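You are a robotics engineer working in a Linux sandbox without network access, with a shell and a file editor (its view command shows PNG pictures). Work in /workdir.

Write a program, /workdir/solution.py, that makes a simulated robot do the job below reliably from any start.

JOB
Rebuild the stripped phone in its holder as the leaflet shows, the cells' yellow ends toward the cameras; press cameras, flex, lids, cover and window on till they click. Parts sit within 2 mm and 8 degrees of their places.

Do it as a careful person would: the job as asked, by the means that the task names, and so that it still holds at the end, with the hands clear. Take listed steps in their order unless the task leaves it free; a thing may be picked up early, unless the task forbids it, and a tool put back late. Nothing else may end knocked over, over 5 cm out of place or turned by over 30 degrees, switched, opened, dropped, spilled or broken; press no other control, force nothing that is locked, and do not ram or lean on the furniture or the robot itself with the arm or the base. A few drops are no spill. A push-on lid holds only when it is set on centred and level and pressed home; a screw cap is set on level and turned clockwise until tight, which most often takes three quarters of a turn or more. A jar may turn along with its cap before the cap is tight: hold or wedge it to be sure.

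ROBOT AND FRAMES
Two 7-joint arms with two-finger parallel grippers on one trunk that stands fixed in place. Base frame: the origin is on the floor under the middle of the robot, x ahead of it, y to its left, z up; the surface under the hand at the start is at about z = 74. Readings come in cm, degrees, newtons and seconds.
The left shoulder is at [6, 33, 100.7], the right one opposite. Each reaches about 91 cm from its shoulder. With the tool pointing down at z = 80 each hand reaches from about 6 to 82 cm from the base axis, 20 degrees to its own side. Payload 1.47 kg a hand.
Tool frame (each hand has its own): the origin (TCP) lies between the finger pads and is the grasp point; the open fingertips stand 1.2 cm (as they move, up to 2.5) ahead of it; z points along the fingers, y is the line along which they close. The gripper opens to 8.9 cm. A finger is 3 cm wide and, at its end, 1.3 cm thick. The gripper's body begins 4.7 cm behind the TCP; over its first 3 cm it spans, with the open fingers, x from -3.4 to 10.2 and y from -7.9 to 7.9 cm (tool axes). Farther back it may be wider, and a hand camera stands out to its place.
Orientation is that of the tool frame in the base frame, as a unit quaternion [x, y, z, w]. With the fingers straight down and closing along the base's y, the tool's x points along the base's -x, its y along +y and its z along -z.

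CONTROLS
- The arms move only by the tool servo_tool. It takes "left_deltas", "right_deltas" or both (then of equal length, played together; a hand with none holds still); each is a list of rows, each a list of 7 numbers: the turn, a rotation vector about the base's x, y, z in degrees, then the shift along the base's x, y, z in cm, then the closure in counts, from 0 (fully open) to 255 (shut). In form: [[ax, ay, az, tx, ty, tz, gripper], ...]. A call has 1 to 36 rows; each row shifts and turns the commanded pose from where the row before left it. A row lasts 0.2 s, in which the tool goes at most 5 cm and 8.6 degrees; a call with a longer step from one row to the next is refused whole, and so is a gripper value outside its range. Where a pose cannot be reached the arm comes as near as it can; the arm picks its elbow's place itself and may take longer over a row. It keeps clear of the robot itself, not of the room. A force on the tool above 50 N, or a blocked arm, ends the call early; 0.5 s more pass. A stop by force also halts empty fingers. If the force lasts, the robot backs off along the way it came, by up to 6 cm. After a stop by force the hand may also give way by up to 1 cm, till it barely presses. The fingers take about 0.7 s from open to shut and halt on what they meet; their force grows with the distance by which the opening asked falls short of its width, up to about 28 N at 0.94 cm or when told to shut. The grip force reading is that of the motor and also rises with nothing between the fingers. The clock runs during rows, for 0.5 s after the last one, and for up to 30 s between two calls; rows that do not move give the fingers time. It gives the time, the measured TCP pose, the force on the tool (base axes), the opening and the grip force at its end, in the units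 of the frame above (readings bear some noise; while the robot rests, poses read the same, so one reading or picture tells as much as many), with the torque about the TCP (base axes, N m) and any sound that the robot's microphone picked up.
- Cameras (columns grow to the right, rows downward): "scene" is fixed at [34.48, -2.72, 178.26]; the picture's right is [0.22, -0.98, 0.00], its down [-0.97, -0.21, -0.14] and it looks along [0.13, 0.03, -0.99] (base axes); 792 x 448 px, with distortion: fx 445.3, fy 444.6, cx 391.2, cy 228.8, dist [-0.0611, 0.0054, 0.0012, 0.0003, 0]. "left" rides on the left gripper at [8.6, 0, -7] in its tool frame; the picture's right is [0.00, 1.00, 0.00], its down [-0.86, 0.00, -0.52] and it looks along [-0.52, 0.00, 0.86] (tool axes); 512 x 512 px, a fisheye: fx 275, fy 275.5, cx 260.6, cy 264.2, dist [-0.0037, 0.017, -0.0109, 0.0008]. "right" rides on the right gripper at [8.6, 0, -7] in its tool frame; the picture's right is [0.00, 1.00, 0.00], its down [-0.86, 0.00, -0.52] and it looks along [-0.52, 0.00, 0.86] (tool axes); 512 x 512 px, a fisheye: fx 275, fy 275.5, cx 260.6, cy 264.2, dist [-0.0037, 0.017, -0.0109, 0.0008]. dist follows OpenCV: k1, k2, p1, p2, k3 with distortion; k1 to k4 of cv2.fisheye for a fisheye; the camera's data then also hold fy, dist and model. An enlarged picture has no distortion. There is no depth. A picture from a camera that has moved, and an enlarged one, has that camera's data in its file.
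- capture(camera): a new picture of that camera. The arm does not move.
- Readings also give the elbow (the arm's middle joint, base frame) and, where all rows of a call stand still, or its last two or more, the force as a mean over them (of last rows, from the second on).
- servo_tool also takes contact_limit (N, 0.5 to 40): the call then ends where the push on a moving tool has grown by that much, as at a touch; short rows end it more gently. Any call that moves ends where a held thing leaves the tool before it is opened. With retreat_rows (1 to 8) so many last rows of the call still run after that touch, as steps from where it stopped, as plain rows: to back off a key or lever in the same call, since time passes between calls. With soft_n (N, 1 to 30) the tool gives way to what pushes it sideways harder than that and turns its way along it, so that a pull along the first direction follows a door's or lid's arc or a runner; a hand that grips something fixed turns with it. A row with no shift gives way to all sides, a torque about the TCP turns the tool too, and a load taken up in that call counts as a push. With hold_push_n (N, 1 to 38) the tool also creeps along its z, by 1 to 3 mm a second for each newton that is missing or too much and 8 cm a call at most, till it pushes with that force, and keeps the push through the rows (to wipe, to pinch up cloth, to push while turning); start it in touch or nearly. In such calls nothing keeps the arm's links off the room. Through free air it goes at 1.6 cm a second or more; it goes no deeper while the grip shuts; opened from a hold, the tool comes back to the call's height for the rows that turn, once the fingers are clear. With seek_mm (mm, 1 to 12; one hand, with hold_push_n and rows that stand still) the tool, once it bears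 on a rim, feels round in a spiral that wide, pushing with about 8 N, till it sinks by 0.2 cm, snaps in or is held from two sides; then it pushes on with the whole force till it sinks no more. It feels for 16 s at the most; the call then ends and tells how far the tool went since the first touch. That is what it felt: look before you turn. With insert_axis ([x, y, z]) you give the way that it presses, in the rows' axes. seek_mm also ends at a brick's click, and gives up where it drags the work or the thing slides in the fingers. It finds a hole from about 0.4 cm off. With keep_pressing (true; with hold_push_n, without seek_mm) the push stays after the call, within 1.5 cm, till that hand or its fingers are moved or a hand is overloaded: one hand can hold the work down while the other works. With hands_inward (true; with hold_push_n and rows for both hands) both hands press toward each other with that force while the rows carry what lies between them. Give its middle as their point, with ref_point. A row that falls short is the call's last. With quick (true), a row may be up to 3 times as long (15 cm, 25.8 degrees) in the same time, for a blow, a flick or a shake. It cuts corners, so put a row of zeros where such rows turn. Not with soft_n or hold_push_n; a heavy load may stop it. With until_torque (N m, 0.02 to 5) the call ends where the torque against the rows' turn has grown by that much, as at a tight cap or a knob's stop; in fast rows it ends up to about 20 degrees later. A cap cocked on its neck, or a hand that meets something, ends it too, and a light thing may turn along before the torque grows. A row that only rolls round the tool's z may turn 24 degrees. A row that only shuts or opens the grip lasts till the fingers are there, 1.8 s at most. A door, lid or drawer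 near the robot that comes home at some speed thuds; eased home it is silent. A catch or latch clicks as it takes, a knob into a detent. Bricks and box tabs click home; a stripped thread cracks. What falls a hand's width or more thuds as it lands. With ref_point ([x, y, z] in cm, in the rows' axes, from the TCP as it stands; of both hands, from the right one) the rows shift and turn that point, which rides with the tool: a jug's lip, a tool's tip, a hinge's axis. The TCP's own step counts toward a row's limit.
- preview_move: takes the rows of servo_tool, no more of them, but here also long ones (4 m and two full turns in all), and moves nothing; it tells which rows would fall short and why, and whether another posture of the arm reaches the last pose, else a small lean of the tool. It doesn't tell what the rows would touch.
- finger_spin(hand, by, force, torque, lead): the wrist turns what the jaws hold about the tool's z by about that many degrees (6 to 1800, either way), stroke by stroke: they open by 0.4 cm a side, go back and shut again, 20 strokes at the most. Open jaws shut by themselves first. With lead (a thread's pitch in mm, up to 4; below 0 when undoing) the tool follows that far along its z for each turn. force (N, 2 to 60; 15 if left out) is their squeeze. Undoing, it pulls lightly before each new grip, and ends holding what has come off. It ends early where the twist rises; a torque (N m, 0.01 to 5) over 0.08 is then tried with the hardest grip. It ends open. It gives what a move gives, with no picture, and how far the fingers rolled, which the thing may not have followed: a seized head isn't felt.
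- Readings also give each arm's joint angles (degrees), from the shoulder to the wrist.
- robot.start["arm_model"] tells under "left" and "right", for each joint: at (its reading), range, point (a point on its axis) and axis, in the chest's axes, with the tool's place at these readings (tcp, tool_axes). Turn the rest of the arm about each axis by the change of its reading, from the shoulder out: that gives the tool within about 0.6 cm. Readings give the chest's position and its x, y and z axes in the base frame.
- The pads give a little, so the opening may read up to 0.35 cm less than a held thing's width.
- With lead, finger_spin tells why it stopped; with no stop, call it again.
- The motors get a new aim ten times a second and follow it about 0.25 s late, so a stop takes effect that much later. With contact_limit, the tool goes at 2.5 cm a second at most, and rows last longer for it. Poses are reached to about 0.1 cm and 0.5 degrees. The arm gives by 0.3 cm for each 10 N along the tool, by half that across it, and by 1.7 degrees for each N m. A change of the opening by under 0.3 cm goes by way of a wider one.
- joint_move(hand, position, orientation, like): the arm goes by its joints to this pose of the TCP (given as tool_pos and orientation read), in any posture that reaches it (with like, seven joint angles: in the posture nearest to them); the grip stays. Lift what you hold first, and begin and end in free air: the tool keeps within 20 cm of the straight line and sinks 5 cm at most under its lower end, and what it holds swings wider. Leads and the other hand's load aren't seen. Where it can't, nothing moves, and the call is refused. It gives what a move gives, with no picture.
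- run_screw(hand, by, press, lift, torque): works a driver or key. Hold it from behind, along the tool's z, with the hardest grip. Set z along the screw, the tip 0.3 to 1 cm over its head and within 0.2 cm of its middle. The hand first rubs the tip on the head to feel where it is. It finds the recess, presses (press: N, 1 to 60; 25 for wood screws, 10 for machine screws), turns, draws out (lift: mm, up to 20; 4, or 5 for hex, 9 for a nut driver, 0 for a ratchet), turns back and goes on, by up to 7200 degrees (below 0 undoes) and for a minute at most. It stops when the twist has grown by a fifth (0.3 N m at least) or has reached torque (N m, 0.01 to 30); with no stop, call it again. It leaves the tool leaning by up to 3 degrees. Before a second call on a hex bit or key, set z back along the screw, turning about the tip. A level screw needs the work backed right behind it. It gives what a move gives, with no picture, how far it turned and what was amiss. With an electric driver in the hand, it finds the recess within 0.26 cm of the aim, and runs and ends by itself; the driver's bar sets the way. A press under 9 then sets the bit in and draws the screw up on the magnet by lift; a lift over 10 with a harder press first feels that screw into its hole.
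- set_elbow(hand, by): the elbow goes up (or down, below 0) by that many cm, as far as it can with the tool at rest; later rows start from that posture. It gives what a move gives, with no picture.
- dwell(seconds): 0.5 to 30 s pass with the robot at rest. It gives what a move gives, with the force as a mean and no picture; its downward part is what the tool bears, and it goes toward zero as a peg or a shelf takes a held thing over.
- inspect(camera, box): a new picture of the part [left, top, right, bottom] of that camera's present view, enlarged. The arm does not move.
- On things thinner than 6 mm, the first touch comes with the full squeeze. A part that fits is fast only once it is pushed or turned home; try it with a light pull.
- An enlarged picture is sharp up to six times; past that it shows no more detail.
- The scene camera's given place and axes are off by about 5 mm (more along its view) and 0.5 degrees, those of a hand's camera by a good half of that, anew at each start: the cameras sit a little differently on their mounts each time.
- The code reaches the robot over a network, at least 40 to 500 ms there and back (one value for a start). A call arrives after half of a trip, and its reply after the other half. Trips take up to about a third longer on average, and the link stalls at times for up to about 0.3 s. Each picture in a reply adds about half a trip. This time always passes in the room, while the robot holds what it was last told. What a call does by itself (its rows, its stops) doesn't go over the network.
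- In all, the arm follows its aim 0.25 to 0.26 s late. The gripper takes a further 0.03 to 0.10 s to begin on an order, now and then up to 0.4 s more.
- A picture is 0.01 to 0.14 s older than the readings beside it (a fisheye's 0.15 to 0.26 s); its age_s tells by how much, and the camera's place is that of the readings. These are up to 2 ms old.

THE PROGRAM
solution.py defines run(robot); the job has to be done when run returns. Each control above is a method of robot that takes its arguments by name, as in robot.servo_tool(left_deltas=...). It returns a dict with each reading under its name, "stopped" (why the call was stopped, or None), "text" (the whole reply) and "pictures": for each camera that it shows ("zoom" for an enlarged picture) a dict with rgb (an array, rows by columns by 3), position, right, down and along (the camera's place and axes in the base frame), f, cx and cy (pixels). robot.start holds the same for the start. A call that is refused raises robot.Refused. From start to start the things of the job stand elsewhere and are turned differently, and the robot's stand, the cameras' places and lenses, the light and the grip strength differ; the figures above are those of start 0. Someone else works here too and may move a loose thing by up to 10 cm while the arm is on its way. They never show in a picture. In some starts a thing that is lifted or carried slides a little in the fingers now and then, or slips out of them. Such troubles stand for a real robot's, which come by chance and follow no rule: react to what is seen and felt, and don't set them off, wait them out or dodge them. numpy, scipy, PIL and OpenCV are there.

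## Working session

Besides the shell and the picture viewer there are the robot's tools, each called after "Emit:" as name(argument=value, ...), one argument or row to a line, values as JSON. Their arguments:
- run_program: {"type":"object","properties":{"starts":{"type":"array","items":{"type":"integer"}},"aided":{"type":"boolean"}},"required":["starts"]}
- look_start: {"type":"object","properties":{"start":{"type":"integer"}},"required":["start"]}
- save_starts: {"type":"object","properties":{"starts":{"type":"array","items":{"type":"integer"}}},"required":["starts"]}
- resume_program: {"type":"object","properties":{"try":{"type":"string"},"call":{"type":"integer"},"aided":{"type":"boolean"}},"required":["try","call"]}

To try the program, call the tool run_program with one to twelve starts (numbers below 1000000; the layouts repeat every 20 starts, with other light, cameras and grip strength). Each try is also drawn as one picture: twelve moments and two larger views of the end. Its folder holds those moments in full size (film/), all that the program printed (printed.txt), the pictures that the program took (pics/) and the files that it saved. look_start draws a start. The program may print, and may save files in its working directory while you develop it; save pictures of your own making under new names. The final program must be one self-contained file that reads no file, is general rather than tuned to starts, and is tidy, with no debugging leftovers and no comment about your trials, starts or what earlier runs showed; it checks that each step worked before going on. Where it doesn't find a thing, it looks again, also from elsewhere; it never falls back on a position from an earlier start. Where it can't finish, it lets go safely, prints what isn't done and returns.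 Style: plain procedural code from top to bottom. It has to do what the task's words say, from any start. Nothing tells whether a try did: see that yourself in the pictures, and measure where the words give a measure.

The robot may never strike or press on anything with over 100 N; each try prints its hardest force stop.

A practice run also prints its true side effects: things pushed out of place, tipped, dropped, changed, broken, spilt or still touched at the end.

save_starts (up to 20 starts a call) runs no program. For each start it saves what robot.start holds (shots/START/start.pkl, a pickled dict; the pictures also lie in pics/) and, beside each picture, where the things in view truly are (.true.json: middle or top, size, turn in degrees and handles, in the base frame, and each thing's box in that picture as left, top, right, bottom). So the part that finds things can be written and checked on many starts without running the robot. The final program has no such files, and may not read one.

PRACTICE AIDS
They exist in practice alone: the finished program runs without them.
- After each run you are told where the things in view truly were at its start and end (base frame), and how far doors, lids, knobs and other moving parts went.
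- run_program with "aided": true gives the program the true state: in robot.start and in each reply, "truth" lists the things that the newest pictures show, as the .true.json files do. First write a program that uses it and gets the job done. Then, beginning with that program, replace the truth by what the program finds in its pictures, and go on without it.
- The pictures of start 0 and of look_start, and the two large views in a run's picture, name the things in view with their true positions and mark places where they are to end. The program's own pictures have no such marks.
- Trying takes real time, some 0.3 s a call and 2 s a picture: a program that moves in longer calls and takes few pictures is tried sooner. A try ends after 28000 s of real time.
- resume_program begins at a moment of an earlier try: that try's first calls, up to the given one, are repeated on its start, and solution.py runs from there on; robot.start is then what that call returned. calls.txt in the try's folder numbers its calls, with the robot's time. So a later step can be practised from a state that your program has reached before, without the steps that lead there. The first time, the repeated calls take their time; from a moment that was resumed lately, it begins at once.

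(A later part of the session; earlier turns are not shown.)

```bash
cd /workdir && ls && wc -l src/*.py && cat build.sh && cat exp7.py
```

```text
__pycache__
an4.py
an5.py
ba.py
build.sh
calls.py
dev.py
ed.py
ex1.py
ex2.py
ex3.py
ex4.py
ex5.py
ex6.py
ex7.py
ex8.py
ex9.py
exp1.py
exp2.py
exp3.py
exp4.py
exp5.py
exp6.py
exp7.py
gba.py
layouts.py
lib0.py
mont.py
pics
pics.py
pics2.py
replay.py
rough.py
rp.py
runs
sh.sh
shots
show.py
solution.py
src
start0
summ.py
t1.py
t10.py
t11.py
t12.py
t13.py
t14.py
t15.py
t16.py
t17.py
t18.py
t19.py
t2.py
t20.py
t21.py
t22.py
t23.py
t24.py
t25.py
t26.py
t27.py
t28.py
t29.py
t3.py
t30.py
t31.py
t32.py
t33.py
t34.py
t35.py
t36.py
t37.py
t38.py
t39.py
t4.py
t40.py
t41.py
t42.py
t43.py
t44.py
t45.py
t46.py
t5.py
t6.py
t7.py
t8.py
t9.py
tape.py
tmp
traces.py
   16 src/a_head.py
  143 src/b_shapes.py
  236 src/c_geometry.py
   99 src/d_fit.py
  175 src/e_search.py
  233 src/f_arm.py
  397 src/g_look.py
  333 src/h_handle.py
  105 src/i_place.py
  146 src/j_run.py
 1883 total
#!/bin/bash
# build.sh            -> final program
# build.sh dev [x.py] -> with tape, overrides and traces
cd /workdir
if [ "$1" = dev ]; then shift; cat src/*.py "$@" tape.py traces.py > solution.py; [ -n "$RESUME" ] && echo "RESUME = $RESUME" >> solution.py; else cat src/*.py > solution.py; fi
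python3 -m py_compile solution.py && wc -l solution.py

# only spread the parts out
def run(robot):
    hands = [new_hand(robot.start, name) for name in ("right", "left")]
    job = dict(robot=robot, hands=hands, busy=None, holder=None, filled=[], loose=[], lost=set(), failed=[], clicks=0)
    prepare(job)
    spread_out(job)
    say('KNOWN', '; '.join(TH(t) for t in believed(job)))
    for thing in believed(job):
        if thing['name'] != 'rest':
            seat = next(s for s in SEATS if SEATS[s][0] == part_of(thing))
            if plan_fitting(job, dict(thing, pose=thing['pose']) if 0 else thing, seat) is None: say('NOPLAN', TH(thing))
    withdraw(job)
```

```bash
cd /workdir && cat src/a_head.py src/f_arm.py
```

```text
"""Rebuild the stripped phone in its holder.

The hand cameras find the holder and the parts by matching shape models to the pictures. Each part
is gripped by its upper edge, lined up with its seat in pictures that show both, set down, pressed
where the job asks for it, and looked at again before the next one is fetched.

Lengths are in cm and angles in degrees. A pose is a 4 x 4 matrix. The phone's own frame has its
origin in the middle of its floor, x toward the cameras and z up.
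"""
from functools import cache

import cv2
import numpy as np
from scipy import ndimage, sparse
from scipy.spatial.transform import Rotation

# ---------------------------------------------------------------------------------------------
# The arms
# ---------------------------------------------------------------------------------------------
# A hand's pose is its tool's, turned so that z points up and the camera sits at -x. The fingers
# close along y.

FLIP = np.diag([-1.0, 1.0, -1.0, 1.0])
CAMERA = FLIP @ pose_at((8.6, 0, -7), axes=turn((0, -31.16, 0)) @ turn((0, 0, 90)))
SHOULDER = np.array([6.0, 33.0, 100.7])
UPPER_ARM, FOREARM, WRIST_OUT, WRIST_UP = 29.77, 35.12, 7.6, 24.7
ELBOW_OFFSETS = (10.16, 22.91)      # the second and fourth joints' zeros against straight links
OPENING, FINGER_WIDTH, FINGER_THICKNESS = 8.89, 3.0, 1.3


def tip_drop(width):
    """How far the fingertips stand below the hand's origin: they swing on links."""
    return np.sqrt(5.5 ** 2 - (width / 2 - 0.9) ** 2) - 3.0


def finger_solids(pose, width):
    """Boxes round the fingers, as far as they hide things from the hand's camera."""
    blocks = [(0, side * (width / 2 + thick / 2 + 0.03), 3.1, thick, 0, rise - tip_drop(width), 3.0, None)
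              for side in (-1, 1) for thick, rise in ((0.9, 0.05), (1.4, 1.5), (3.0, 3.5))]
    return solids_of(blocks, pose)


def tool_pose(reply, name):
    axes = Rotation.from_quat(reply[name + "_orientation"]).as_matrix()
    return pose_at(reply[name + "_tool_pos"], axes=axes) @ FLIP


def new_hand(start, name):
    return dict(name=name, side=1 if name == "left" else -1, aim=tool_pose(start, name), asked=OPENING,
                reading=start, lens=start["pictures"][name], mount=CAMERA, gain=np.ones(3, np.float32))


def angle_about(axis, start, end):
    return np.degrees(np.arctan2(axis @ np.cross(start, end), start @ end))


def posture(hand, pose):
    """The joint angles that bring the hand to the pose with the elbow straight up from the line
    between shoulder and wrist. None where the pose is out of reach."""
    side, back = hand["side"], pose[:3, 2]
    forearm = flange = apply(pose, UP * WRIST_UP) - SHOULDER * (1, side, 1)
    for _ in range(1 if back[2] > 0.999 else 4):
        offset = unit(forearm - back * (forearm @ back))
        x, y, z = flange - WRIST_OUT * offset
        heading, out, span = np.arctan2(y, x), np.hypot(x, y), np.linalg.norm((x, y, z))
        if out < 14 or span > UPPER_ARM + FOREARM - 0.8:
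            return None
        lift = np.arctan2(out, z) - np.arccos((UPPER_ARM ** 2 + span ** 2 - FOREARM ** 2) / (2 * UPPER_ARM * span))
        bend = np.pi - np.arccos((UPPER_ARM ** 2 + FOREARM ** 2 - span ** 2) / (2 * UPPER_ARM * FOREARM))
        second, fourth = np.degrees(lift) - ELBOW_OFFSETS[0], np.degrees(bend) + ELBOW_OFFSETS[1]
        pitch = np.radians(second + fourth)
        forearm = np.array([np.sin(pitch) * np.cos(heading), np.sin(pitch) * np.sin(heading), np.cos(pitch)])
    fifth = angle_about(forearm, np.array([-np.sin(heading), np.cos(heading), 0]), np.cross(back, offset))
    seventh = angle_about(back, -offset, pose[:3, 0])
    return np.array([-side * np.degrees(heading), second, 0, fourth, -side * fifth, np.degrees(np.arccos(-back @ forearm)), side * seventh])


def elbow_clear(job, hand, joints):
    """Whether the elbow keeps off the wall on the right at all of these joint angles."""
    first, second = np.radians(np.transpose(joints)[:2])
    y = hand["side"] * (SHOULDER[1] - UPPER_ARM * np.sin(second + np.radians(ELBOW_OFFSETS[0])) * np.sin(first))
    return np.min(y) > job["holder"][1, 3] - 35.3


def within_reach(job, hand, pose):
    """Whether the arm gets there without a wrung wrist, and without the elbow, the hand or the
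    camera standing out toward the wall on the right or the leaflet behind the work."""
    joints = posture(hand, pose)
    if joints is None or abs(joints[6]) > 160 + tilt_of(pose) / 6 or not elbow_clear(job, hand, joints):
        return False
    if tilt_of(pose) > 15 and joints[3] > 168:
        return False
    camera, place = apply(pose, CAMERA[:3, 3]) - job["holder"][:3, 3], (pose - job["holder"])[:3, 3]
    return camera[0] < max(21, place[0] + 3) and min(camera[1], place[1] - 3) > -40


def touched(reply):
    return "row's line" in str(reply["stopped"])


def width_of(hand):
    return hand["reading"][hand["name"] + "_width"]


def arrived(job, hand, reply, goal):
    """Note any click, and where the hand is now aimed: after a touch, on the line it followed."""
    job["clicks"] += any(sound in str(reply.get("heard")) for sound in ("snap", "click"))
    read = tool_pose(reply, hand["name"])
    if touched(reply):
        way = unit((goal - hand["aim"])[:3, 3])
        goal = shifted(goal, way * (way @ (read - goal)[:3, 3]))
    elif reply["stopped"]:
        goal = read
    hand.update(reading=reply, aim=goal)
    return reply


def move(job, hand, goal=None, width=None, step=3.0, rest=1, wait=0, **options):
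    """Go straight to the goal and ask the fingers for the width; wait and rest are the rows that
    stand still before and after."""
    goal = hand["aim"] if goal is None else goal
    before = 255 * (1 - hand["asked"] / OPENING)
    hand["asked"] = hand["asked"] if width is None else float(np.clip(width, 0, OPENING))
    closure = 255 * (1 - hand["asked"] / OPENING)
    change = np.r_[turn_of(goal @ inverse(hand["aim"])), goal[:3, 3] - hand["aim"][:3, 3]]
    count = int(np.clip(np.ceil(max(np.linalg.norm(change[:3]) / 6, np.linalg.norm(change[3:]) / step)), 1, 36 - rest - wait))
    still = [0.0] * 6
    rows = [[*still, before]] * wait + [[*(change / count).tolist(), closure]] * count + [[*still, closure]] * rest
    reply = job["robot"].servo_tool(**{hand["name"] + "_deltas": rows}, **options)
    return arrived(job, hand, reply, goal)


def swing(job, hand, goal):
    """Go to the goal by the joints. Gives why the hand did not get there, if it did not."""
    try:
        reply = job["robot"].joint_move(
            hand=hand["name"], position=goal[:3, 3].tolist(), like=posture(hand, goal).tolist(),
            orientation=Rotation.from_matrix((goal @ FLIP)[:3, :3]).as_quat().tolist())
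    except job["robot"].Refused as refusal:
        return str(refusal)
    return arrived(job, hand, reply, goal)["stopped"]


def at_height(pose, z):
    return shifted(pose, UP * (z - pose[2, 3]))


def travel_height(job):
    """The height of the hand at which what it holds clears the phone."""
    return job["holder"][2, 3] + 5.0


def upright(pose):
    return pose_at(pose[:3, 3], yaw_of(pose))


def leaning(pose, lean):
    """The pose leaning about the line along which the fingers close; above zero, away from the camera."""
    return pose @ pose_at(NONE, axes=turn((0, lean, 0)))


def stages(start, end):
    """Poses on the straight way to the end, some 20 degrees apart."""
    vector = turn_of(end @ inverse(start))
    shares = np.linspace(0, 1, 2 + int(np.linalg.norm(vector) / 24))[1:]
    return [pose_at((start + share * (end - start))[:3, 3], axes=turn(share * vector) @ start[:3, :3]) for share in shares]


def lean_to(job, hand, goal):
    """Change the hand's lean stage by stage, so that the elbow stays in its place. Gives why it
    stopped, if it did."""
    for pose in stages(hand["aim"], goal):
        stopped = posture(hand, pose) is not None and swing(job, hand, pose)
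        if stopped:
            return stopped


def rise(job, hand, width=None):
    """Lift the hand to the travel height, and there stand it up if it leans far."""
    stopped = None
    if hand["aim"][2, 3] < travel_height(job) - 1.0 or width is not None:
        stopped = move(job, hand, at_height(hand["aim"], max(travel_height(job), hand["aim"][2, 3])), width, rest=0)["stopped"]
    return lean_to(job, hand, upright(hand["aim"])) if tilt_of(hand["aim"]) > 15 else stopped


def park(job, hand):
    """Lift the hand and put it aside, out of the other's way."""
    if job["busy"] is hand:
        job["busy"] = None
        rise(job, hand)
        swing(job, hand, inner_pose(job, hand, shifted(hand["aim"], UP * 3)))
    swing(job, hand, pose_at((32, 58, 104), 180) if hand["side"] > 0 else pose_at((45, -34, 104), -90))


def inner_pose(job, hand, pose):
    """The nearest pose in the open middle of the table, with the arm half stretched and the wrist
    turned about the same."""
    middle, shoulder = job["holder"][:2, 3], SHOULDER[:2] * (1, hand["side"])
    out = np.clip(pose[:2, 3], middle + (-50, -26), middle + (10, 28)) - shoulder
    place = shoulder + unit(out) * np.clip(np.linalg.norm(out), 40, 64)
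    inner = pose_at(np.r_[place, pose[2, 3]], yaw_of(pose))
    there, here = posture(hand, inner), posture(hand, pose)
    roll = here[6] if here is not None and abs(here[6]) > 110 else there[6]
    return inner @ pose_at(NONE, hand["side"] * wrap(roll - there[6]))


def travel(job, hand, goal):
    """Bring the hand through free air to the goal: by way of the middle of the table where the
    wrist has far to turn or the elbow would swing out. Gives why it stopped, if it did."""
    if tilt_of(goal) > 15:
        return travel(job, hand, upright(goal)) or lean_to(job, hand, goal)
    if job["busy"] not in (None, hand):
        park(job, job["busy"])
    job["busy"] = hand
    stopped = rise(job, hand)
    if stopped:
        return stopped
    legs, here, there = [goal], posture(hand, hand["aim"]), posture(hand, goal)
    if here is None or abs(here[6] - there[6]) > 45 or not elbow_clear(job, hand, np.linspace(here, there, 9)):
        legs = [inner_pose(job, hand, hand["aim"]), inner_pose(job, hand, goal), goal]
    for leg in legs:
        near = np.linalg.norm(leg[:3, 3] - goal[:3, 3]) < 1 or np.linalg.norm(leg[:3, 3] - hand["aim"][:3, 3]) < 1
        if leg is goal or not near:
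            stopped = swing(job, hand, leg)
            if stopped:
                return stopped


def picture_of(job, hand, box):
    """An enlarged view from the hand's camera."""
    picture = job["robot"].inspect(camera=hand["name"], box=[int(v) for v in box])["pictures"]["zoom"]
    axes = Rotation.from_matrix(np.transpose([picture[k] for k in ("right", "down", "along")])).as_matrix()
    told, read = pose_at(picture["position"], axes=axes) @ inverse(CAMERA), tool_pose(hand["reading"], hand["name"])
    pose = pose_at((told + read)[:3, 3] / 2, axes=turn(turn_of(told @ inverse(read)) / 2) @ read[:3, :3])
    return dict(rgb=picture["rgb"] * hand["gain"], pose=pose @ hand["mount"], f=picture["f"], hand=pose,
                centre=np.array([picture["cx"], picture["cy"]]), fingers=finger_solids(pose, width_of(hand)))


def look_at(job, hand, middle, radius):
    """An enlarged view of what lies within the radius of a point."""
    lens, size = hand["lens"], hand["lens"]["rgb"].shape[0]
    x, y, z = apply(inverse(hand["aim"] @ hand["mount"]), middle)
    off = np.hypot(x, y) + 1e-6
    pixel = np.array([lens["cx"], lens["cy"]]) + lens["f"] * np.arctan2(off, z) * np.array([x, y]) / off
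    half = int(np.clip(lens["f"] * np.arctan2(radius, np.hypot(off, z)), 42, 150))
    corner = np.clip(pixel - half, 0, size - 2 * half).astype(int)
    return picture_of(job, hand, (*corner, *(corner + 2 * half)))
```

```bash
cd /workdir && cat src/h_handle.py
```

```text
# ---------------------------------------------------------------------------------------------
# Gripping
# ---------------------------------------------------------------------------------------------

SLACK = 0.5             # by which the fingers are wider than a part as they come down over it
SQUEEZE = 0.45          # by which they are asked to be narrower, for about 11 N
LEAST_DEPTH = 0.33      # the pads begin 0.2 above the fingertips


def grips_on(job, name, pose, solids, slack, glancing=False):
    """The ways to take a part at the pose by its highest block: over the fingers' whole width, or
    glancing, with only their edges. Each has a point between the fingertips, level with the middle
    of the block's top, the room for the fingers below that point, and the depth that they need."""
    blocks = sorted((block for block in SHAPES[name] if block[6] > block[5]), key=lambda block: block[6])
    x, y, length, width, _, _, top, _ = blocks[-1]
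    solids = solids + solids_of(blocks[:-1], pose)
    grips = []
    for yaw in range(0, 360, 15 if period_of(name) == 1 else 90):
        span, across = (length, width) if yaw % 180 == 0 else (width, length)
        if across > 6:
            continue
        axes = pose[:3, :3] @ turn(UP * yaw)
        slant = np.arcsin(abs(axes[2, 1]))
        centred = pose_at(apply(pose, (x, y, top)), np.degrees(np.arctan2(-axes[0, 1], axes[1, 1])))
        half = span / 2 * np.hypot(*axes[:2, 0])
        spare = (FINGER_WIDTH / 2 + half - 0.6) if glancing else min(abs(FINGER_WIDTH - span) / 2 + 0.2, 1.0)
        outer = np.linspace(across / 2 + 0.05, (across + slack) / 2 + FINGER_THICKNESS, 7)
        prints = grid(np.linspace(-0.5, 0.5, 17) * (FINGER_WIDTH + 0.25), np.r_[outer, -outer])
        for offset in np.linspace(-1, 1, 17 if glancing else 9) * (1.0 if period_of(name) == 1 else spare):
            point = centred @ pose_at((offset, 0, 0))
            room = point[2, 3] - top_under(apply(point, prints), solids, table_level(job))
            ends = np.clip((offset - FINGER_WIDTH / 2, offset + FINGER_WIDTH / 2), -half, half) + (0.4, -0.4)
            need = LEAST_DEPTH + across / 2 * np.sin(slant) - max(ends * axes[2, 0])
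            grips.append(dict(yaw=yaw, offset=offset, point=point, width=across, room=room, need=need, slant=slant, lean=0))
    return grips


def leaned(grip, lean):
    return dict(grip, point=leaning(grip["point"], lean), lean=lean)


def hand_at(grip, depth):
    """The hand's pose when its tips reach the depth below the grip's point."""
    corner = np.sin(np.radians(abs(grip["lean"]))) * FINGER_WIDTH / 2
    return shifted(grip["point"] @ pose_at(UP * tip_drop(grip["width"])), UP * (corner - depth))


def above(job, pose):
    return at_height(pose, travel_height(job))


def strain(job, hand, pose):
    """A small cost for a stretched arm, a wrung wrist and a change of hands, and a larger one for
    a grip like one that has failed; infinite if the hand cannot come down on the pose."""
    if not (within_reach(job, hand, pose) and within_reach(job, hand, above(job, pose))):
        return np.inf
    out = np.linalg.norm(pose[:2, 3] - SHOULDER[:2] * (1, hand["side"]))
    roll = posture(hand, pose)[6]
    alike = [np.linalg.norm((pose - old)[:3, 3]) for old in job["failed"] if abs(wrap(yaw_of(pose) - yaw_of(old), 180)) < 20]
    again = sum(0.4 / (1 + distance) for distance in alike if distance < 3)
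    return 0.004 * max(out - 55, 0) + 0.0003 * abs(roll) + 0.03 * (hand is not job["busy"]) + again


def cheapest(plans):
    return min((plan for plan in plans if plan["cost"] < np.inf), key=lambda plan: plan["cost"], default=None)


def plan_fitting(job, thing, seat):
    """The best hand and grip for taking a part that lies flat straight to its seat, or None."""
    name, solids = thing["name"], obstacles(job, thing)
    takes = [grip for grip in grips_on(job, name, thing["pose"], solids, SLACK) if grip["room"] > LEAST_DEPTH]
    puts = grips_on(job, name, seat_pose(job, seat), solids, 0.3)
    plans = []
    for hand in job["hands"]:
        own = [[(grip, strain(job, hand, hand_at(grip, 0.4))) for grip in grips] for grips in (takes, puts)]
        for take, take_cost in own[0]:
            for put, put_cost in own[1]:
                if abs(take["offset"] - put["offset"]) < 1e-6 and (take["yaw"] - put["yaw"]) % period_of(name) == 0:
                    depth = min(take["room"], float(np.clip(put["room"] - 0.05, 0.45, 0.6)))
                    gap = max(depth - put["room"], 0)
                    camera = np.linalg.norm(apply(put["point"], CAMERA[:3, 3])[:2] - job["holder"][:2, 3])
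                    cost = gap + max(0.4 - depth, 0) + 0.08 * abs(take["offset"]) + 0.004 * camera + take_cost + put_cost
                    plans.append(dict(cost=cost, hand=hand, take=take, put=put, depth=depth, gap=gap))
    return cheapest(plans)


def plan_taking(job, thing):
    """The best hand and grip for only lifting the part, or None. To reach far the hand may lean."""
    plans = []
    for straight in grips_on(job, thing["name"], thing["pose"], obstacles(job, thing), SLACK + 0.3 * (not thing.get("flat", True)), True):
        depth = min(straight["room"], max(min(MODELS[thing["name"]]["height"] + 0.05, 0.6), straight["need"] + 0.25))
        lack = max(straight["need"] + 0.07 - depth, 0)
        cost = 3 * lack + straight["slant"] + 0.08 * abs(straight["offset"])
        for hand in job["hands"]:
            for lean in (0, 4, -4, 8, -8, 12, -12):
                grip = leaned(straight, lean)
                effort = strain(job, hand, hand_at(grip, depth))
                if effort < np.inf:
                    plans.append(dict(cost=cost + effort + 0.03 * abs(lean), hand=hand, take=grip, depth=max(depth, grip["need"]), lack=lack))
                    break
    return cheapest(plans)


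def holding(hand):
    return width_of(hand) > hand["asked"] + SQUEEZE / 3


def take(job, thing, plan):
    """Grip the thing as planned and lift it. Gives its pose in the hand's frame, or None."""
    hand, grip, name, depth = plan["hand"], plan["take"], thing["name"], plan["depth"]
    radius = MODELS[name]["radius"] + 0.9
    goal = hand_at(grip, depth)
    if (np.abs(above(job, goal) - hand["aim"]).max() > 0.3 or hand is not job["busy"]) and travel(job, hand, above(job, goal)):
        return None
    move(job, hand, above(job, goal), grip["width"] + SLACK + 0.3 * (not thing["flat"]), rest=0)
    move(job, hand, shifted(goal, UP * (depth + 0.5 + 2 * grip["slant"])), step=0.5, contact_limit=5)

    # Centre the fingers on the part as it lies now.
    view = look_at(job, hand, middle_of(thing), radius)
    doubt = (0.3, 0.3, 0.05, 0.2, 0.2, 3) if thing["flat"] else (0.3, 0.3, 0.1, 1, 1, 2)
    pose, share = track([view], name, thing["pose"], doubt, (0.3, *FINE))
    if share < 0.45:
        return None
    miss = (pose @ inverse(thing["pose"]) @ goal - view["hand"])[:3, 3]
    twist = wrap(yaw_of(pose) - yaw_of(thing["pose"])) * (period_of(name) > 1)
    goal = pose_at(hand["aim"][:3, 3] + miss, axes=turn(UP * twist) @ hand["aim"][:3, :3])
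    move(job, hand, at_height(goal, hand["aim"][2, 3]), rest=0)

    # Take the depth from a touch on what the part lies on, where the fingers have room for that.
    spare, push = grip["room"] - depth, {}
    if thing["flat"] and spare < 0.4:
        move(job, hand, shifted(goal, -UP * (spare + 0.3)), step=0.1, contact_limit=2)
        if spare > 0.12:
            move(job, hand, shifted(hand["aim"], UP * spare), rest=0)
        else:
            depth, push = grip["room"], dict(wait=4, hold_push_n=1.5, insert_axis=[0, 0, -1])
    else:
        move(job, hand, goal, step=0.1, contact_limit=2)
    move(job, hand, width=grip["width"] * np.cos(grip["slant"]) - SQUEEZE, rest=3, **push)
    if not holding(hand) or width_of(hand) > grip["width"] + 0.25 + grip["slant"]:
        job["failed"].append(goal)
        return None

    move(job, hand, shifted(hand["aim"], UP * 1.2), step=0.4)
    held = inverse(hand_at(grip, depth - 0.02)) @ thing["pose"]
    if thing["flat"]:
        view = look_at(job, hand, apply(hand["aim"] @ held, UP * 0.3), radius)
        pose, share = track([view], name, view["hand"] @ held, (0.2, 0.2, 0.04, 1, 1, 1.5), (0.25, *FINE))
        held = inverse(view["hand"]) @ pose if share > 0.45 else None
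    return held if holding(hand) else None


def let_go(job, hand):
    """Open the fingers a little and lift them clear."""
    move(job, hand, width=max(width_of(hand) + 0.4, hand["asked"]), rest=2)
    move(job, hand, shifted(hand["aim"], UP * 1.0), step=0.5, rest=0)
    rise(job, hand)


def free_places(job, hand, thing, held, suits):
    """Poses of the hand that would lay the held thing on bare table that suits it, away from where
    it lay: the roomiest and nearest first."""
    solids, middle = obstacles(job, thing) + solids_of(SHAPES[thing["name"]], thing["pose"]), job["holder"][:3, 3]
    _, _, length, width = SHAPES[thing["name"]][0][:4]
    spots = at_height(job["holder"], table_level(job) - held[2, 3])[:3, 3] + grid(range(-13, 12, 2), range(-30, 27, 2))
    beyond = np.maximum(np.linalg.norm(spots[:, :2] - SHOULDER[:2] * (1, -1), axis=1) - 62, 0)
    spots = spots[np.argsort(np.linalg.norm(spots - hand["aim"][:3, 3], axis=1) + 10 * beyond)]
    yaws = sorted(range(0, 360, 20), key=lambda yaw: abs(wrap(yaw - yaw_of(hand["aim"]))))
    for margin in (3.0, 1.8, 0.8):
        area = grid(*(np.arange(-side / 2 - margin, side / 2 + margin + 0.2, 0.4) for side in (length, width)))
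        for spot in spots:
            if top_under(spot + grid((-0.7, 0, 0.7), (-0.7, 0, 0.7)) * margin, solids, 0.0):
                continue
            for pose in (pose_at(spot, yaw) for yaw in yaws):
                lying = on_table(job, pose @ held)
                points = apply(lying, area)
                if points[:, 0].min() > middle[0] - 19 and not top_under(points, solids, 0.0) and strain(job, hand, pose) < 0.15 and suits(lying):
                    yield pose


def lower(job, hand, z):
    """Bring the hand down till what it holds touches, at about the height z."""
    move(job, hand, at_height(hand["aim"], z + 2.0), step=1.0, rest=0, contact_limit=4)
    move(job, hand, at_height(hand["aim"], z - 1.0), step=0.15, contact_limit=2)


def lay_down(job, hand, thing, held, suits=lambda pose: True):
    """Lay the held thing on a free place, and look for it if it is lost on the way."""
    pose = next(free_places(job, hand, thing, held, suits), at_height(hand["aim"], table_level(job) - held[2, 3]))
    forget(job, thing)
    travel(job, hand, above(job, pose))
    if holding(hand):
        lower(job, hand, pose[2, 3])
    kept, lying = holding(hand), on_table(job, hand["aim"] @ held)
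    let_go(job, hand)
    if kept:
        job["loose"].insert(0, dict(name=thing["name"], pose=lying, score=0.95))
    else:
        look_for(job, part_of(thing), lying[:3, 3])


def clear_sightings(job, thing):
    """Forget a part that has been taken up, and the poorer readings of it."""
    job["loose"] = [other for other in job["loose"] if other is not thing and (other["score"] > 0.5 or not covers(thing, middle_of(other), 0.5))]


def top_of(name, pose, along=0.0):
    """A level pose on the top of the part, at a share of its length from the middle."""
    x, y, length, _, _, _, top, _ = max(SHAPES[name], key=lambda block: block[6])
    return upright(pose @ pose_at((x + along * length, y, top)))


def press(job, spot, solids, force, drag=NONE):
    """Press on the spot with shut fingertips, so that they miss the solids as far as may be. With a
    drag, slide what is there that far."""
    prints, plans = grid(np.linspace(-1.65, 1.65, 12), np.linspace(-1.35, 1.35, 10)), []
    for yaw in (0, 90, 180, 270):
        for offset in grid((0, -0.5, 0.5, -1, 1, -1.5, 1.5), (0, -0.6, 0.6, -1.2, 1.2)):
            tips = spot @ pose_at(NONE, yaw) @ pose_at(offset)
            room = tips[2, 3] - top_under(apply(tips, prints), solids, 0.0)
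            cost = max(0.15 - room, 0) * 4 + 0.05 * np.linalg.norm(offset) + 0.5 * (np.abs(offset).max() > 1.1)
            pose = shifted(tips, UP * tip_drop(0))
            plans += [dict(cost=cost + strain(job, hand, pose), hand=hand, pose=pose) for hand in job["hands"]]
    plan = cheapest(plans)
    if plan is None or travel(job, plan["hand"], above(job, plan["pose"])):
        return
    hand, pose = plan["hand"], plan["pose"]
    move(job, hand, width=0, rest=0)
    move(job, hand, shifted(pose, UP * 1.2), step=0.5, rest=0, contact_limit=force)
    move(job, hand, shifted(pose, -UP * (0.5 + force / 30)), step=0.1, contact_limit=force)
    if drag.any():
        move(job, hand, shifted(hand["aim"], drag + 0.05 * unit(drag)), step=0.04, wait=3, rest=3, hold_push_n=force)
        move(job, hand, shifted(hand["aim"], UP * 0.5), step=0.05, rest=0)
    rise(job, hand)


def slide_clear(job, thing):
    """Slide the thing under the fingertips, away from what stands highest round it."""
    solids, middle = obstacles(job, thing), middle_of(thing)
    ring = np.concatenate([footprint(thing, margin) for margin in (0.3, 1.0, 1.7)])
    heights = [top_under(point[None], solids, table_level(job)) - table_level(job) for point in ring]
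    drag = 2.5 * unit(heights @ unit(middle - ring) + (0.01, 0, 0))
    press(job, top_of(thing["name"], thing["pose"]), solids, 3, drag)
    job["failed"] = [old for old in job["failed"] if not covers(thing, old[:3, 3], 1.5)]
    thing.update(pose=shifted(thing["pose"], drag / 2), score=0.49)
    thing.pop("flat")


def set_aside(job, thing, **options):
    """Take the thing from wherever it lies, and lay it flat where there is room round it. If the
    fingers have no room, or it has slipped them twice, only slide it clear."""
    plan = plan_taking(job, thing)
    if plan is None:
        return
    failures = sum(covers(thing, old[:3, 3], 1.5) for old in job["failed"])
    if plan["lack"] > 0.2 or failures >= 2:
        return slide_clear(job, thing)
    held = take(job, thing, plan)
    if held is None:
        thing.pop("flat")
        let_go(job, plan["hand"])
    else:
        clear_sightings(job, thing)
        lay_down(job, plan["hand"], thing, held, **options)


# ---------------------------------------------------------------------------------------------
# Righting a part that has fallen over
# ---------------------------------------------------------------------------------------------
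# The hand takes the part with a corner of its fingers while it leans far to one side, and sets it
# down leaning to the other. That rolls the part onto its next face.

FAR_LEAN, CAMERA_LEAN = 65, 39      # as far as the hand's body and its camera clear the table


@cache
def hull_of(width):
    """Points on those sides of the hand that come low when it leans."""
    def line(x, half, z):
        return grid((x,), np.linspace(-half, half, 2 + int(2.5 * half))) + UP * z

    fingers = [line(x, width / 2 + 2 + max(z, 0), z) for x in (-1.5, 1.5) for z in np.arange(-2, 4.7, 0.8)]
    camera = [line(x, 2.5, 6) for x in np.arange(-10.2, -3, 0.8)]
    return np.concatenate([*fingers, *camera, line(-3.4, 7, 4.7), *(line(3.4 + z // 12, 7, z) for z in np.arange(4.7, 29, 1.5))])


def hand_clear(job, pose, width, solids):
    """Whether the leaning hand keeps off the robot, the leaflet, the wall and all on the table."""
    points = apply(pose, hull_of(width))
    x, y, _ = (points - job["holder"][:3, 3]).T
    inside = points[:, 0].min() > 20 and x.max() < 21 and y.min() > -40 and y[points[:, 2] < travel_height(job)].max() < 33
    return inside and not hidden(points - UP * 0.4, points + UP, solids).any()


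def plan_rolling(job, name, pose, solids):
    """The best hand and grip for rolling a shape over where it lies at the pose, or None. Rolls
    toward the right come first, so that one carries on from the other."""
    top, plans = MODELS[name]["height"], []
    for yaw in range(0, 360, 180 if "on its" in name else 15 if period_of(name) == 1 else 90):
        length, width = SHAPES[name][0][2:4] if yaw % 180 == 0 else SHAPES[name][0][3:1:-1]
        slender = length > 6 * top or "board" in name
        inside = max(min(length - 0.15, 0.8 if period_of(name) == 1 else 0.5), length - 2.4)
        offset = length / 2 - inside - FINGER_WIDTH / 2 * np.cos(np.radians(FAR_LEAN))
        grip = dict(yaw=yaw, offset=offset, point=pose @ pose_at(UP * top, yaw) @ pose_at((offset, 0, 0)), width=width, room=top, slant=0)
        back = min(np.degrees(np.arcsin((length - inside + 0.3) / FINGER_WIDTH)), CAMERA_LEAN if slender else 90 - FAR_LEAN)
        start, end = hand_at(leaned(grip, FAR_LEAN), top), hand_at(leaned(grip, -back), top)
        if width > 6 or not (hand_clear(job, start, width, solids) and hand_clear(job, end, width, solids)):
            continue
        for hand in job["hands"]:
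            if hand["side"] * pose[1, 3] > -8 and within_reach(job, hand, start):
                cost = sum(strain(job, hand, stage) for stage in (start, upright(start), *stages(start, end)))
                cost += (yaw_of(start) < 0) - slender * length
                plans.append(dict(cost=cost, hand=hand, take=leaned(grip, FAR_LEAN), depth=top, end=end))
    return cheapest(plans)


def roll_over(job, thing):
    """Roll the thing onto its next face; where there is no room for that, move it to where there is."""
    name, solids = thing["name"], obstacles(job, thing)
    plan = plan_rolling(job, name, thing["pose"], [(pose, half + 0.2) for pose, half in solids]) if thing["flat"] else None
    if plan is None:
        solids = [(pose, half + (1.2, 1.2, 0.2)) for pose, half in solids]
        return set_aside(job, thing, suits=lambda pose: plan_rolling(job, name, pose, solids))
    hand = plan["hand"]
    if take(job, thing, plan) is not None:
        move(job, hand, above(job, hand["aim"]), step=1.0, rest=0)
        if not lean_to(job, hand, above(job, plan["end"])):
            lower(job, hand, plan["end"][2, 3])
    let_go(job, hand)
    forget(job, thing)
    look_for(job, part_of(thing), middle_of(thing))
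```

```bash
cd /workdir && cat src/i_place.py src/j_run.py
```

```text
# ---------------------------------------------------------------------------------------------
# Fitting a part
# ---------------------------------------------------------------------------------------------

def sight_held(job, hand, name, held):
    """From one view of both, the held part's pose in the phone's frame, how far it has slid in
    the fingers, and how well the view bears that out."""
    model = MODELS[name]
    view = look_at(job, hand, apply(hand["aim"] @ held, UP * 0.2), model["radius"] + 2.2)
    pose, score = track([view], name, view["hand"] @ held, (0.1, 0.1, 0.03, 1, 1, 1))
    phone, share = sight_phone(job, view, solids_of(model["blocks"], pose, 0.06))
    return inverse(phone) @ pose, np.linalg.norm((pose - view["hand"] @ held)[:3, 3]), min(score, share)


def clearance(job, seat, plan):
    """How high over its seat the part can be moved about without touching anything."""
    thing = dict(name=SEATS[seat][0], pose=seat_pose(job, seat))
    points = np.r_[footprint(thing, 0.2), footprint(thing, 0.0) / 2 + middle_of(thing) / 2]
    return max(top_under(points, obstacles(job), 0.0) - thing["pose"][2, 3], plan["gap"]) + 0.22


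def line_up(job, hand, seat, target, held):
    """Bring the held part to a pose in the phone's frame. Gives whether it is still well held."""
    name = SEATS[seat][0]
    for attempt in range(8):
        seen, slid, score = sight_held(job, hand, name, held)
        if slid > 0.15 or score < 0.4 or not holding(hand):
            return False
        miss = job["holder"][:3, :3] @ (target - seen)[:3, 3]
        twist = wrap(yaw_of(target) - yaw_of(seen)) * (period_of(name) > 1)
        worst = np.abs(miss[:2]).max() + np.radians(abs(twist)) * MODELS[name]["radius"] / 2
        if worst < 0.045 + 0.008 * attempt and score > 0.6 - 0.05 * attempt:
            break
        lean = turn(np.r_[0.2 * np.cos(2.4 * attempt), 0.2 * np.sin(2.4 * attempt), 0])
        part = apply(hand["aim"] @ held, NONE)
        axes = lean @ turn(UP * (yaw_of(hand["aim"]) + twist))
        move(job, hand, pose_at(part + miss * (0.85, 0.85, 0.5) - axes @ held[:3, 3], axes=axes))
    return True


def put_in(job, seat, plan, held):
    """Carry the held part to its seat, line it up and set it down. Gives whether that was done."""
    hand, name = plan["hand"], SEATS[seat][0]
    yaw = plan["put"]["yaw"] + (yaw_of(held) if period_of(name) == 1 else -plan["take"]["yaw"])
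    clear = clearance(job, seat, plan)
    target = pose_at(np.add(SEATS[seat][1], UP * clear), yaw)
    goal = job["holder"] @ target @ inverse(held)
    goal = pose_at(goal[:3, 3], yaw_of(goal))
    if travel(job, hand, above(job, goal)) or move(job, hand, goal, step=0.5, contact_limit=4)["stopped"] and not holding(hand):
        return False
    for attempt in range(4):
        if not line_up(job, hand, seat, target, held):
            return False
        start = hand["aim"]
        move(job, hand, shifted(start, -UP * (clear + 0.3)), step=0.08, contact_limit=3)
        seen, _, _ = sight_held(job, hand, name, held)
        sunk = seen[2, 3] - SEATS[seat][1][2] < 0.05
        if sunk or attempt == 3 or np.abs((seen - target)[:2, 3]).max() < 0.085 + 0.01 * attempt:
            break
        move(job, hand, shifted(start, job["holder"][:3, :3] @ (target - seen)[:3, 3] * (0.5, 0.5, 0)))
    let_go(job, hand)
    return True


def sight_seated(job, hand, seat):
    """The part's pose in the frame of its seat, from a slanting view and a steep one, and how
    well they bear that out."""
    name, place = SEATS[seat][0], seat_pose(job, seat)
    model, others = MODELS[name], phone_solids(job, -0.02)
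    rise(job, hand, OPENING)
    views = [look_at(job, hand, place[:3, 3], model["radius"] + 2.2)]
    views += second_view(job, hand, views[0], place[:3, 3], model["radius"] + 2.2)
    for view in views:
        back = job["holder"] @ inverse(sight_phone(job, view, solids_of(model["blocks"], place, 0.25))[0])
        view["pose"] = back @ view["pose"]
    edges = model["edges"][model["edges"][:, 0, 2] > 0.3]
    shifts = [NONE, UP * 0.13, *(turn(UP * yaw) @ (far, 0, 0.15) for yaw in range(0, 360, 45) for far in (0.2, 0.45))]
    pose, share = fit_among(views, edges, model["blocks"], place, (0.3, 0.3, 0.3, 6, 6, 4), others, shifts)
    return inverse(place) @ pose, share


def settle(job, seat, clicks):
    """Slide the part into its seat if it rides on a wall, and press it home where the job asks
    for that or it stands proud. Gives whether it sits."""
    name, place, presses = SEATS[seat][0], seat_pose(job, seat), 0
    spots = (0, 0.4, -0.4) if MODELS[name]["radius"] > 3.5 else (0,)
    for _ in range(6):
        off, share = sight_seated(job, job["busy"], seat)
        miss, twist = np.hypot(*off[:2, 3]), abs(wrap(yaw_of(off), period_of(name)))
        if share < 0.5 or miss > 0.8 or twist > 15:
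            return False
        level = off[2, 3] < 0.085 and highest_corner(name, off) < 0.15 and tilt_of(off) < 6.5
        clicked = seat not in CLICKING or presses > (job["clicks"] == clicks)
        if miss < 0.12 and twist < 5 and level and clicked:
            return True
        if miss > 0.12:
            away = job["holder"][:3, :3] @ off[:3, 3] * (1, 1, 0)
            press(job, top_of(name, shifted(place, away)), phone_solids(job), 3, -away)
        else:
            presses += 1
            for spot in spots:
                press(job, top_of(name, place, spot), phone_solids(job), min(12 * presses, 25))
    return False


# ---------------------------------------------------------------------------------------------
# The job
# ---------------------------------------------------------------------------------------------

def look_closely(job, thing, seat=None):
    """Measure the thing from over its likely grip, or else from near by. Gives whether it is there."""
    plan = (seat and thing["name"] in FALLEN and plan_fitting(job, thing, seat)) or plan_taking(job, thing)
    choices = [(hand, pose) for hand in job["hands"] for pose in viewpoints(job, hand, middle_of(thing))]
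    if plan:
        choices.insert(0, (plan["hand"], above(job, hand_at(plan["take"], 0.4))))
    for hand, pose in choices:
        if not travel(job, hand, pose):
            return measure(job, hand, thing)
    forget(job, thing)
    return False


def confirm(job, seat, least):
    """The best sighting of the seat's part that a close look bears out, or None."""
    while True:
        thing = next((thing for thing in believed(job) if part_of(thing) == SEATS[seat][0] and thing["score"] > least), None)
        if thing is None or look_closely(job, thing, seat):
            return thing
        job["missed"] = middle_of(thing)


def views_by_distance(job, point):
    def distance(choice):
        return np.linalg.norm(apply(choice[1], CAMERA[:3, 3])[:2] - point[:2]) + 6 * (choice[0] is not job["busy"])

    return sorted(survey_poses(job), key=distance)


def spread_out(job):
    """Lay aside every part that leans or lies on something, the highest first, and look at what
    was under it."""
    for _ in range(12):
        for thing in believed(job):
            doubtful = thing["name"] == "cover" or thing["score"] < 0.5 or crowded(job, thing)
            if doubtful and thing["name"] != "rest" and "flat" not in thing:
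                look_closely(job, thing)
        raised = [thing for thing in believed(job) if not thing.get("flat", True)]
        if not raised:
            return
        thing = max(raised, key=lambda thing: middle_of(thing)[2])
        place = middle_of(thing)
        for other in believed(job):
            if other is not thing and np.linalg.norm(middle_of(other) - place) < MODELS[thing["name"]]["radius"] + 4:
                other.pop("flat", None)
        set_aside(job, thing)
        glance(job, *views_by_distance(job, place)[0])


def locate(job, seat):
    """Find the seat's part: where it was seen, else from one view after another, else under the cover."""
    thing = confirm(job, seat, 0.3)
    for hand, pose in views_by_distance(job, job["missed"]):
        if thing is None:
            glance(job, hand, pose)
            thing = confirm(job, seat, 0.3)
    thing = thing or confirm(job, seat, 0.15)
    cover = None if thing or "cover" not in wanted(job) else confirm(job, "cover", 0.4)
    if cover:
        place = middle_of(cover)
        set_aside(job, cover)
        glance(job, *views_by_distance(job, place)[0])
        thing = confirm(job, seat, 0.15)
    return thing


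def fetch_and_fit(job, thing, seat, plan):
    """Take the part to its seat as planned. Gives whether it sits."""
    hand, clicks = plan["hand"], job["clicks"]
    held = take(job, thing, plan)
    if held is None:
        let_go(job, hand)
        return False
    clear_sightings(job, thing)
    placed = put_in(job, seat, plan, held)
    if placed and settle(job, seat, clicks):
        return True
    if holding(hand):
        lay_down(job, hand, thing, held)
    else:
        look_for(job, thing["name"], (seat_pose(job, seat) if placed else hand["aim"])[:3, 3])
    return False


def install(job, seat):
    """Find the seat's part, lay it right way up where there is room if need be, and fit it.
    Gives whether it sits."""
    part = SEATS[seat][0]
    for _ in range(16):
        thing = locate(job, seat)
        if thing is None and part in job["lost"]:
            break
        if thing is None:
            look_for(job, part, job["holder"][:3, 3])
        elif thing["name"] != part:
            roll_over(job, thing)
        elif not thing["flat"] or (plan := plan_fitting(job, thing, seat)) is None:
            set_aside(job, thing)
        elif fetch_and_fit(job, thing, seat, plan):
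            return True
    return False


def prepare(job):
    """Find the holder, measure both cameras on it, and look over the table."""
    right, left = job["hands"]
    park(job, left)
    job["holder"] = find_holder(job, right)
    seen = calibrate(job, right)
    park(job, right)
    find_holder(job, left)
    holder = mean_pose(seen + calibrate(job, left))
    job.update(holder=pose_at(holder[:3, 3], yaw_of(holder)), missed=holder[:3, 3])
    survey(job)


def withdraw(job):
    """Set down whatever the busy hand still holds, and take the hand away from the work."""
    hand = job["busy"]
    if hand is None or job["holder"] is None:
        return
    if holding(hand):
        move(job, hand, at_height(hand["aim"], table_level(job) + 1.5), step=0.3, contact_limit=3)
        let_go(job, hand)
    park(job, hand)


def run(robot):
    hands = [new_hand(robot.start, name) for name in ("right", "left")]
    job = dict(robot=robot, hands=hands, busy=None, holder=None, filled=[], loose=[], lost=set(), failed=[], clicks=0)
    try:
        prepare(job)
        spread_out(job)
        for seat in SEATS:
            if not install(job, seat):
                raise RuntimeError(f"the {seat} could not be fitted")
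            job["filled"].append(seat)
    except (RuntimeError, robot.Refused) as trouble:
        print(f"Stopped: {trouble}. Not done:", ", ".join(seat for seat in SEATS if seat not in job["filled"]))
    withdraw(job)
```

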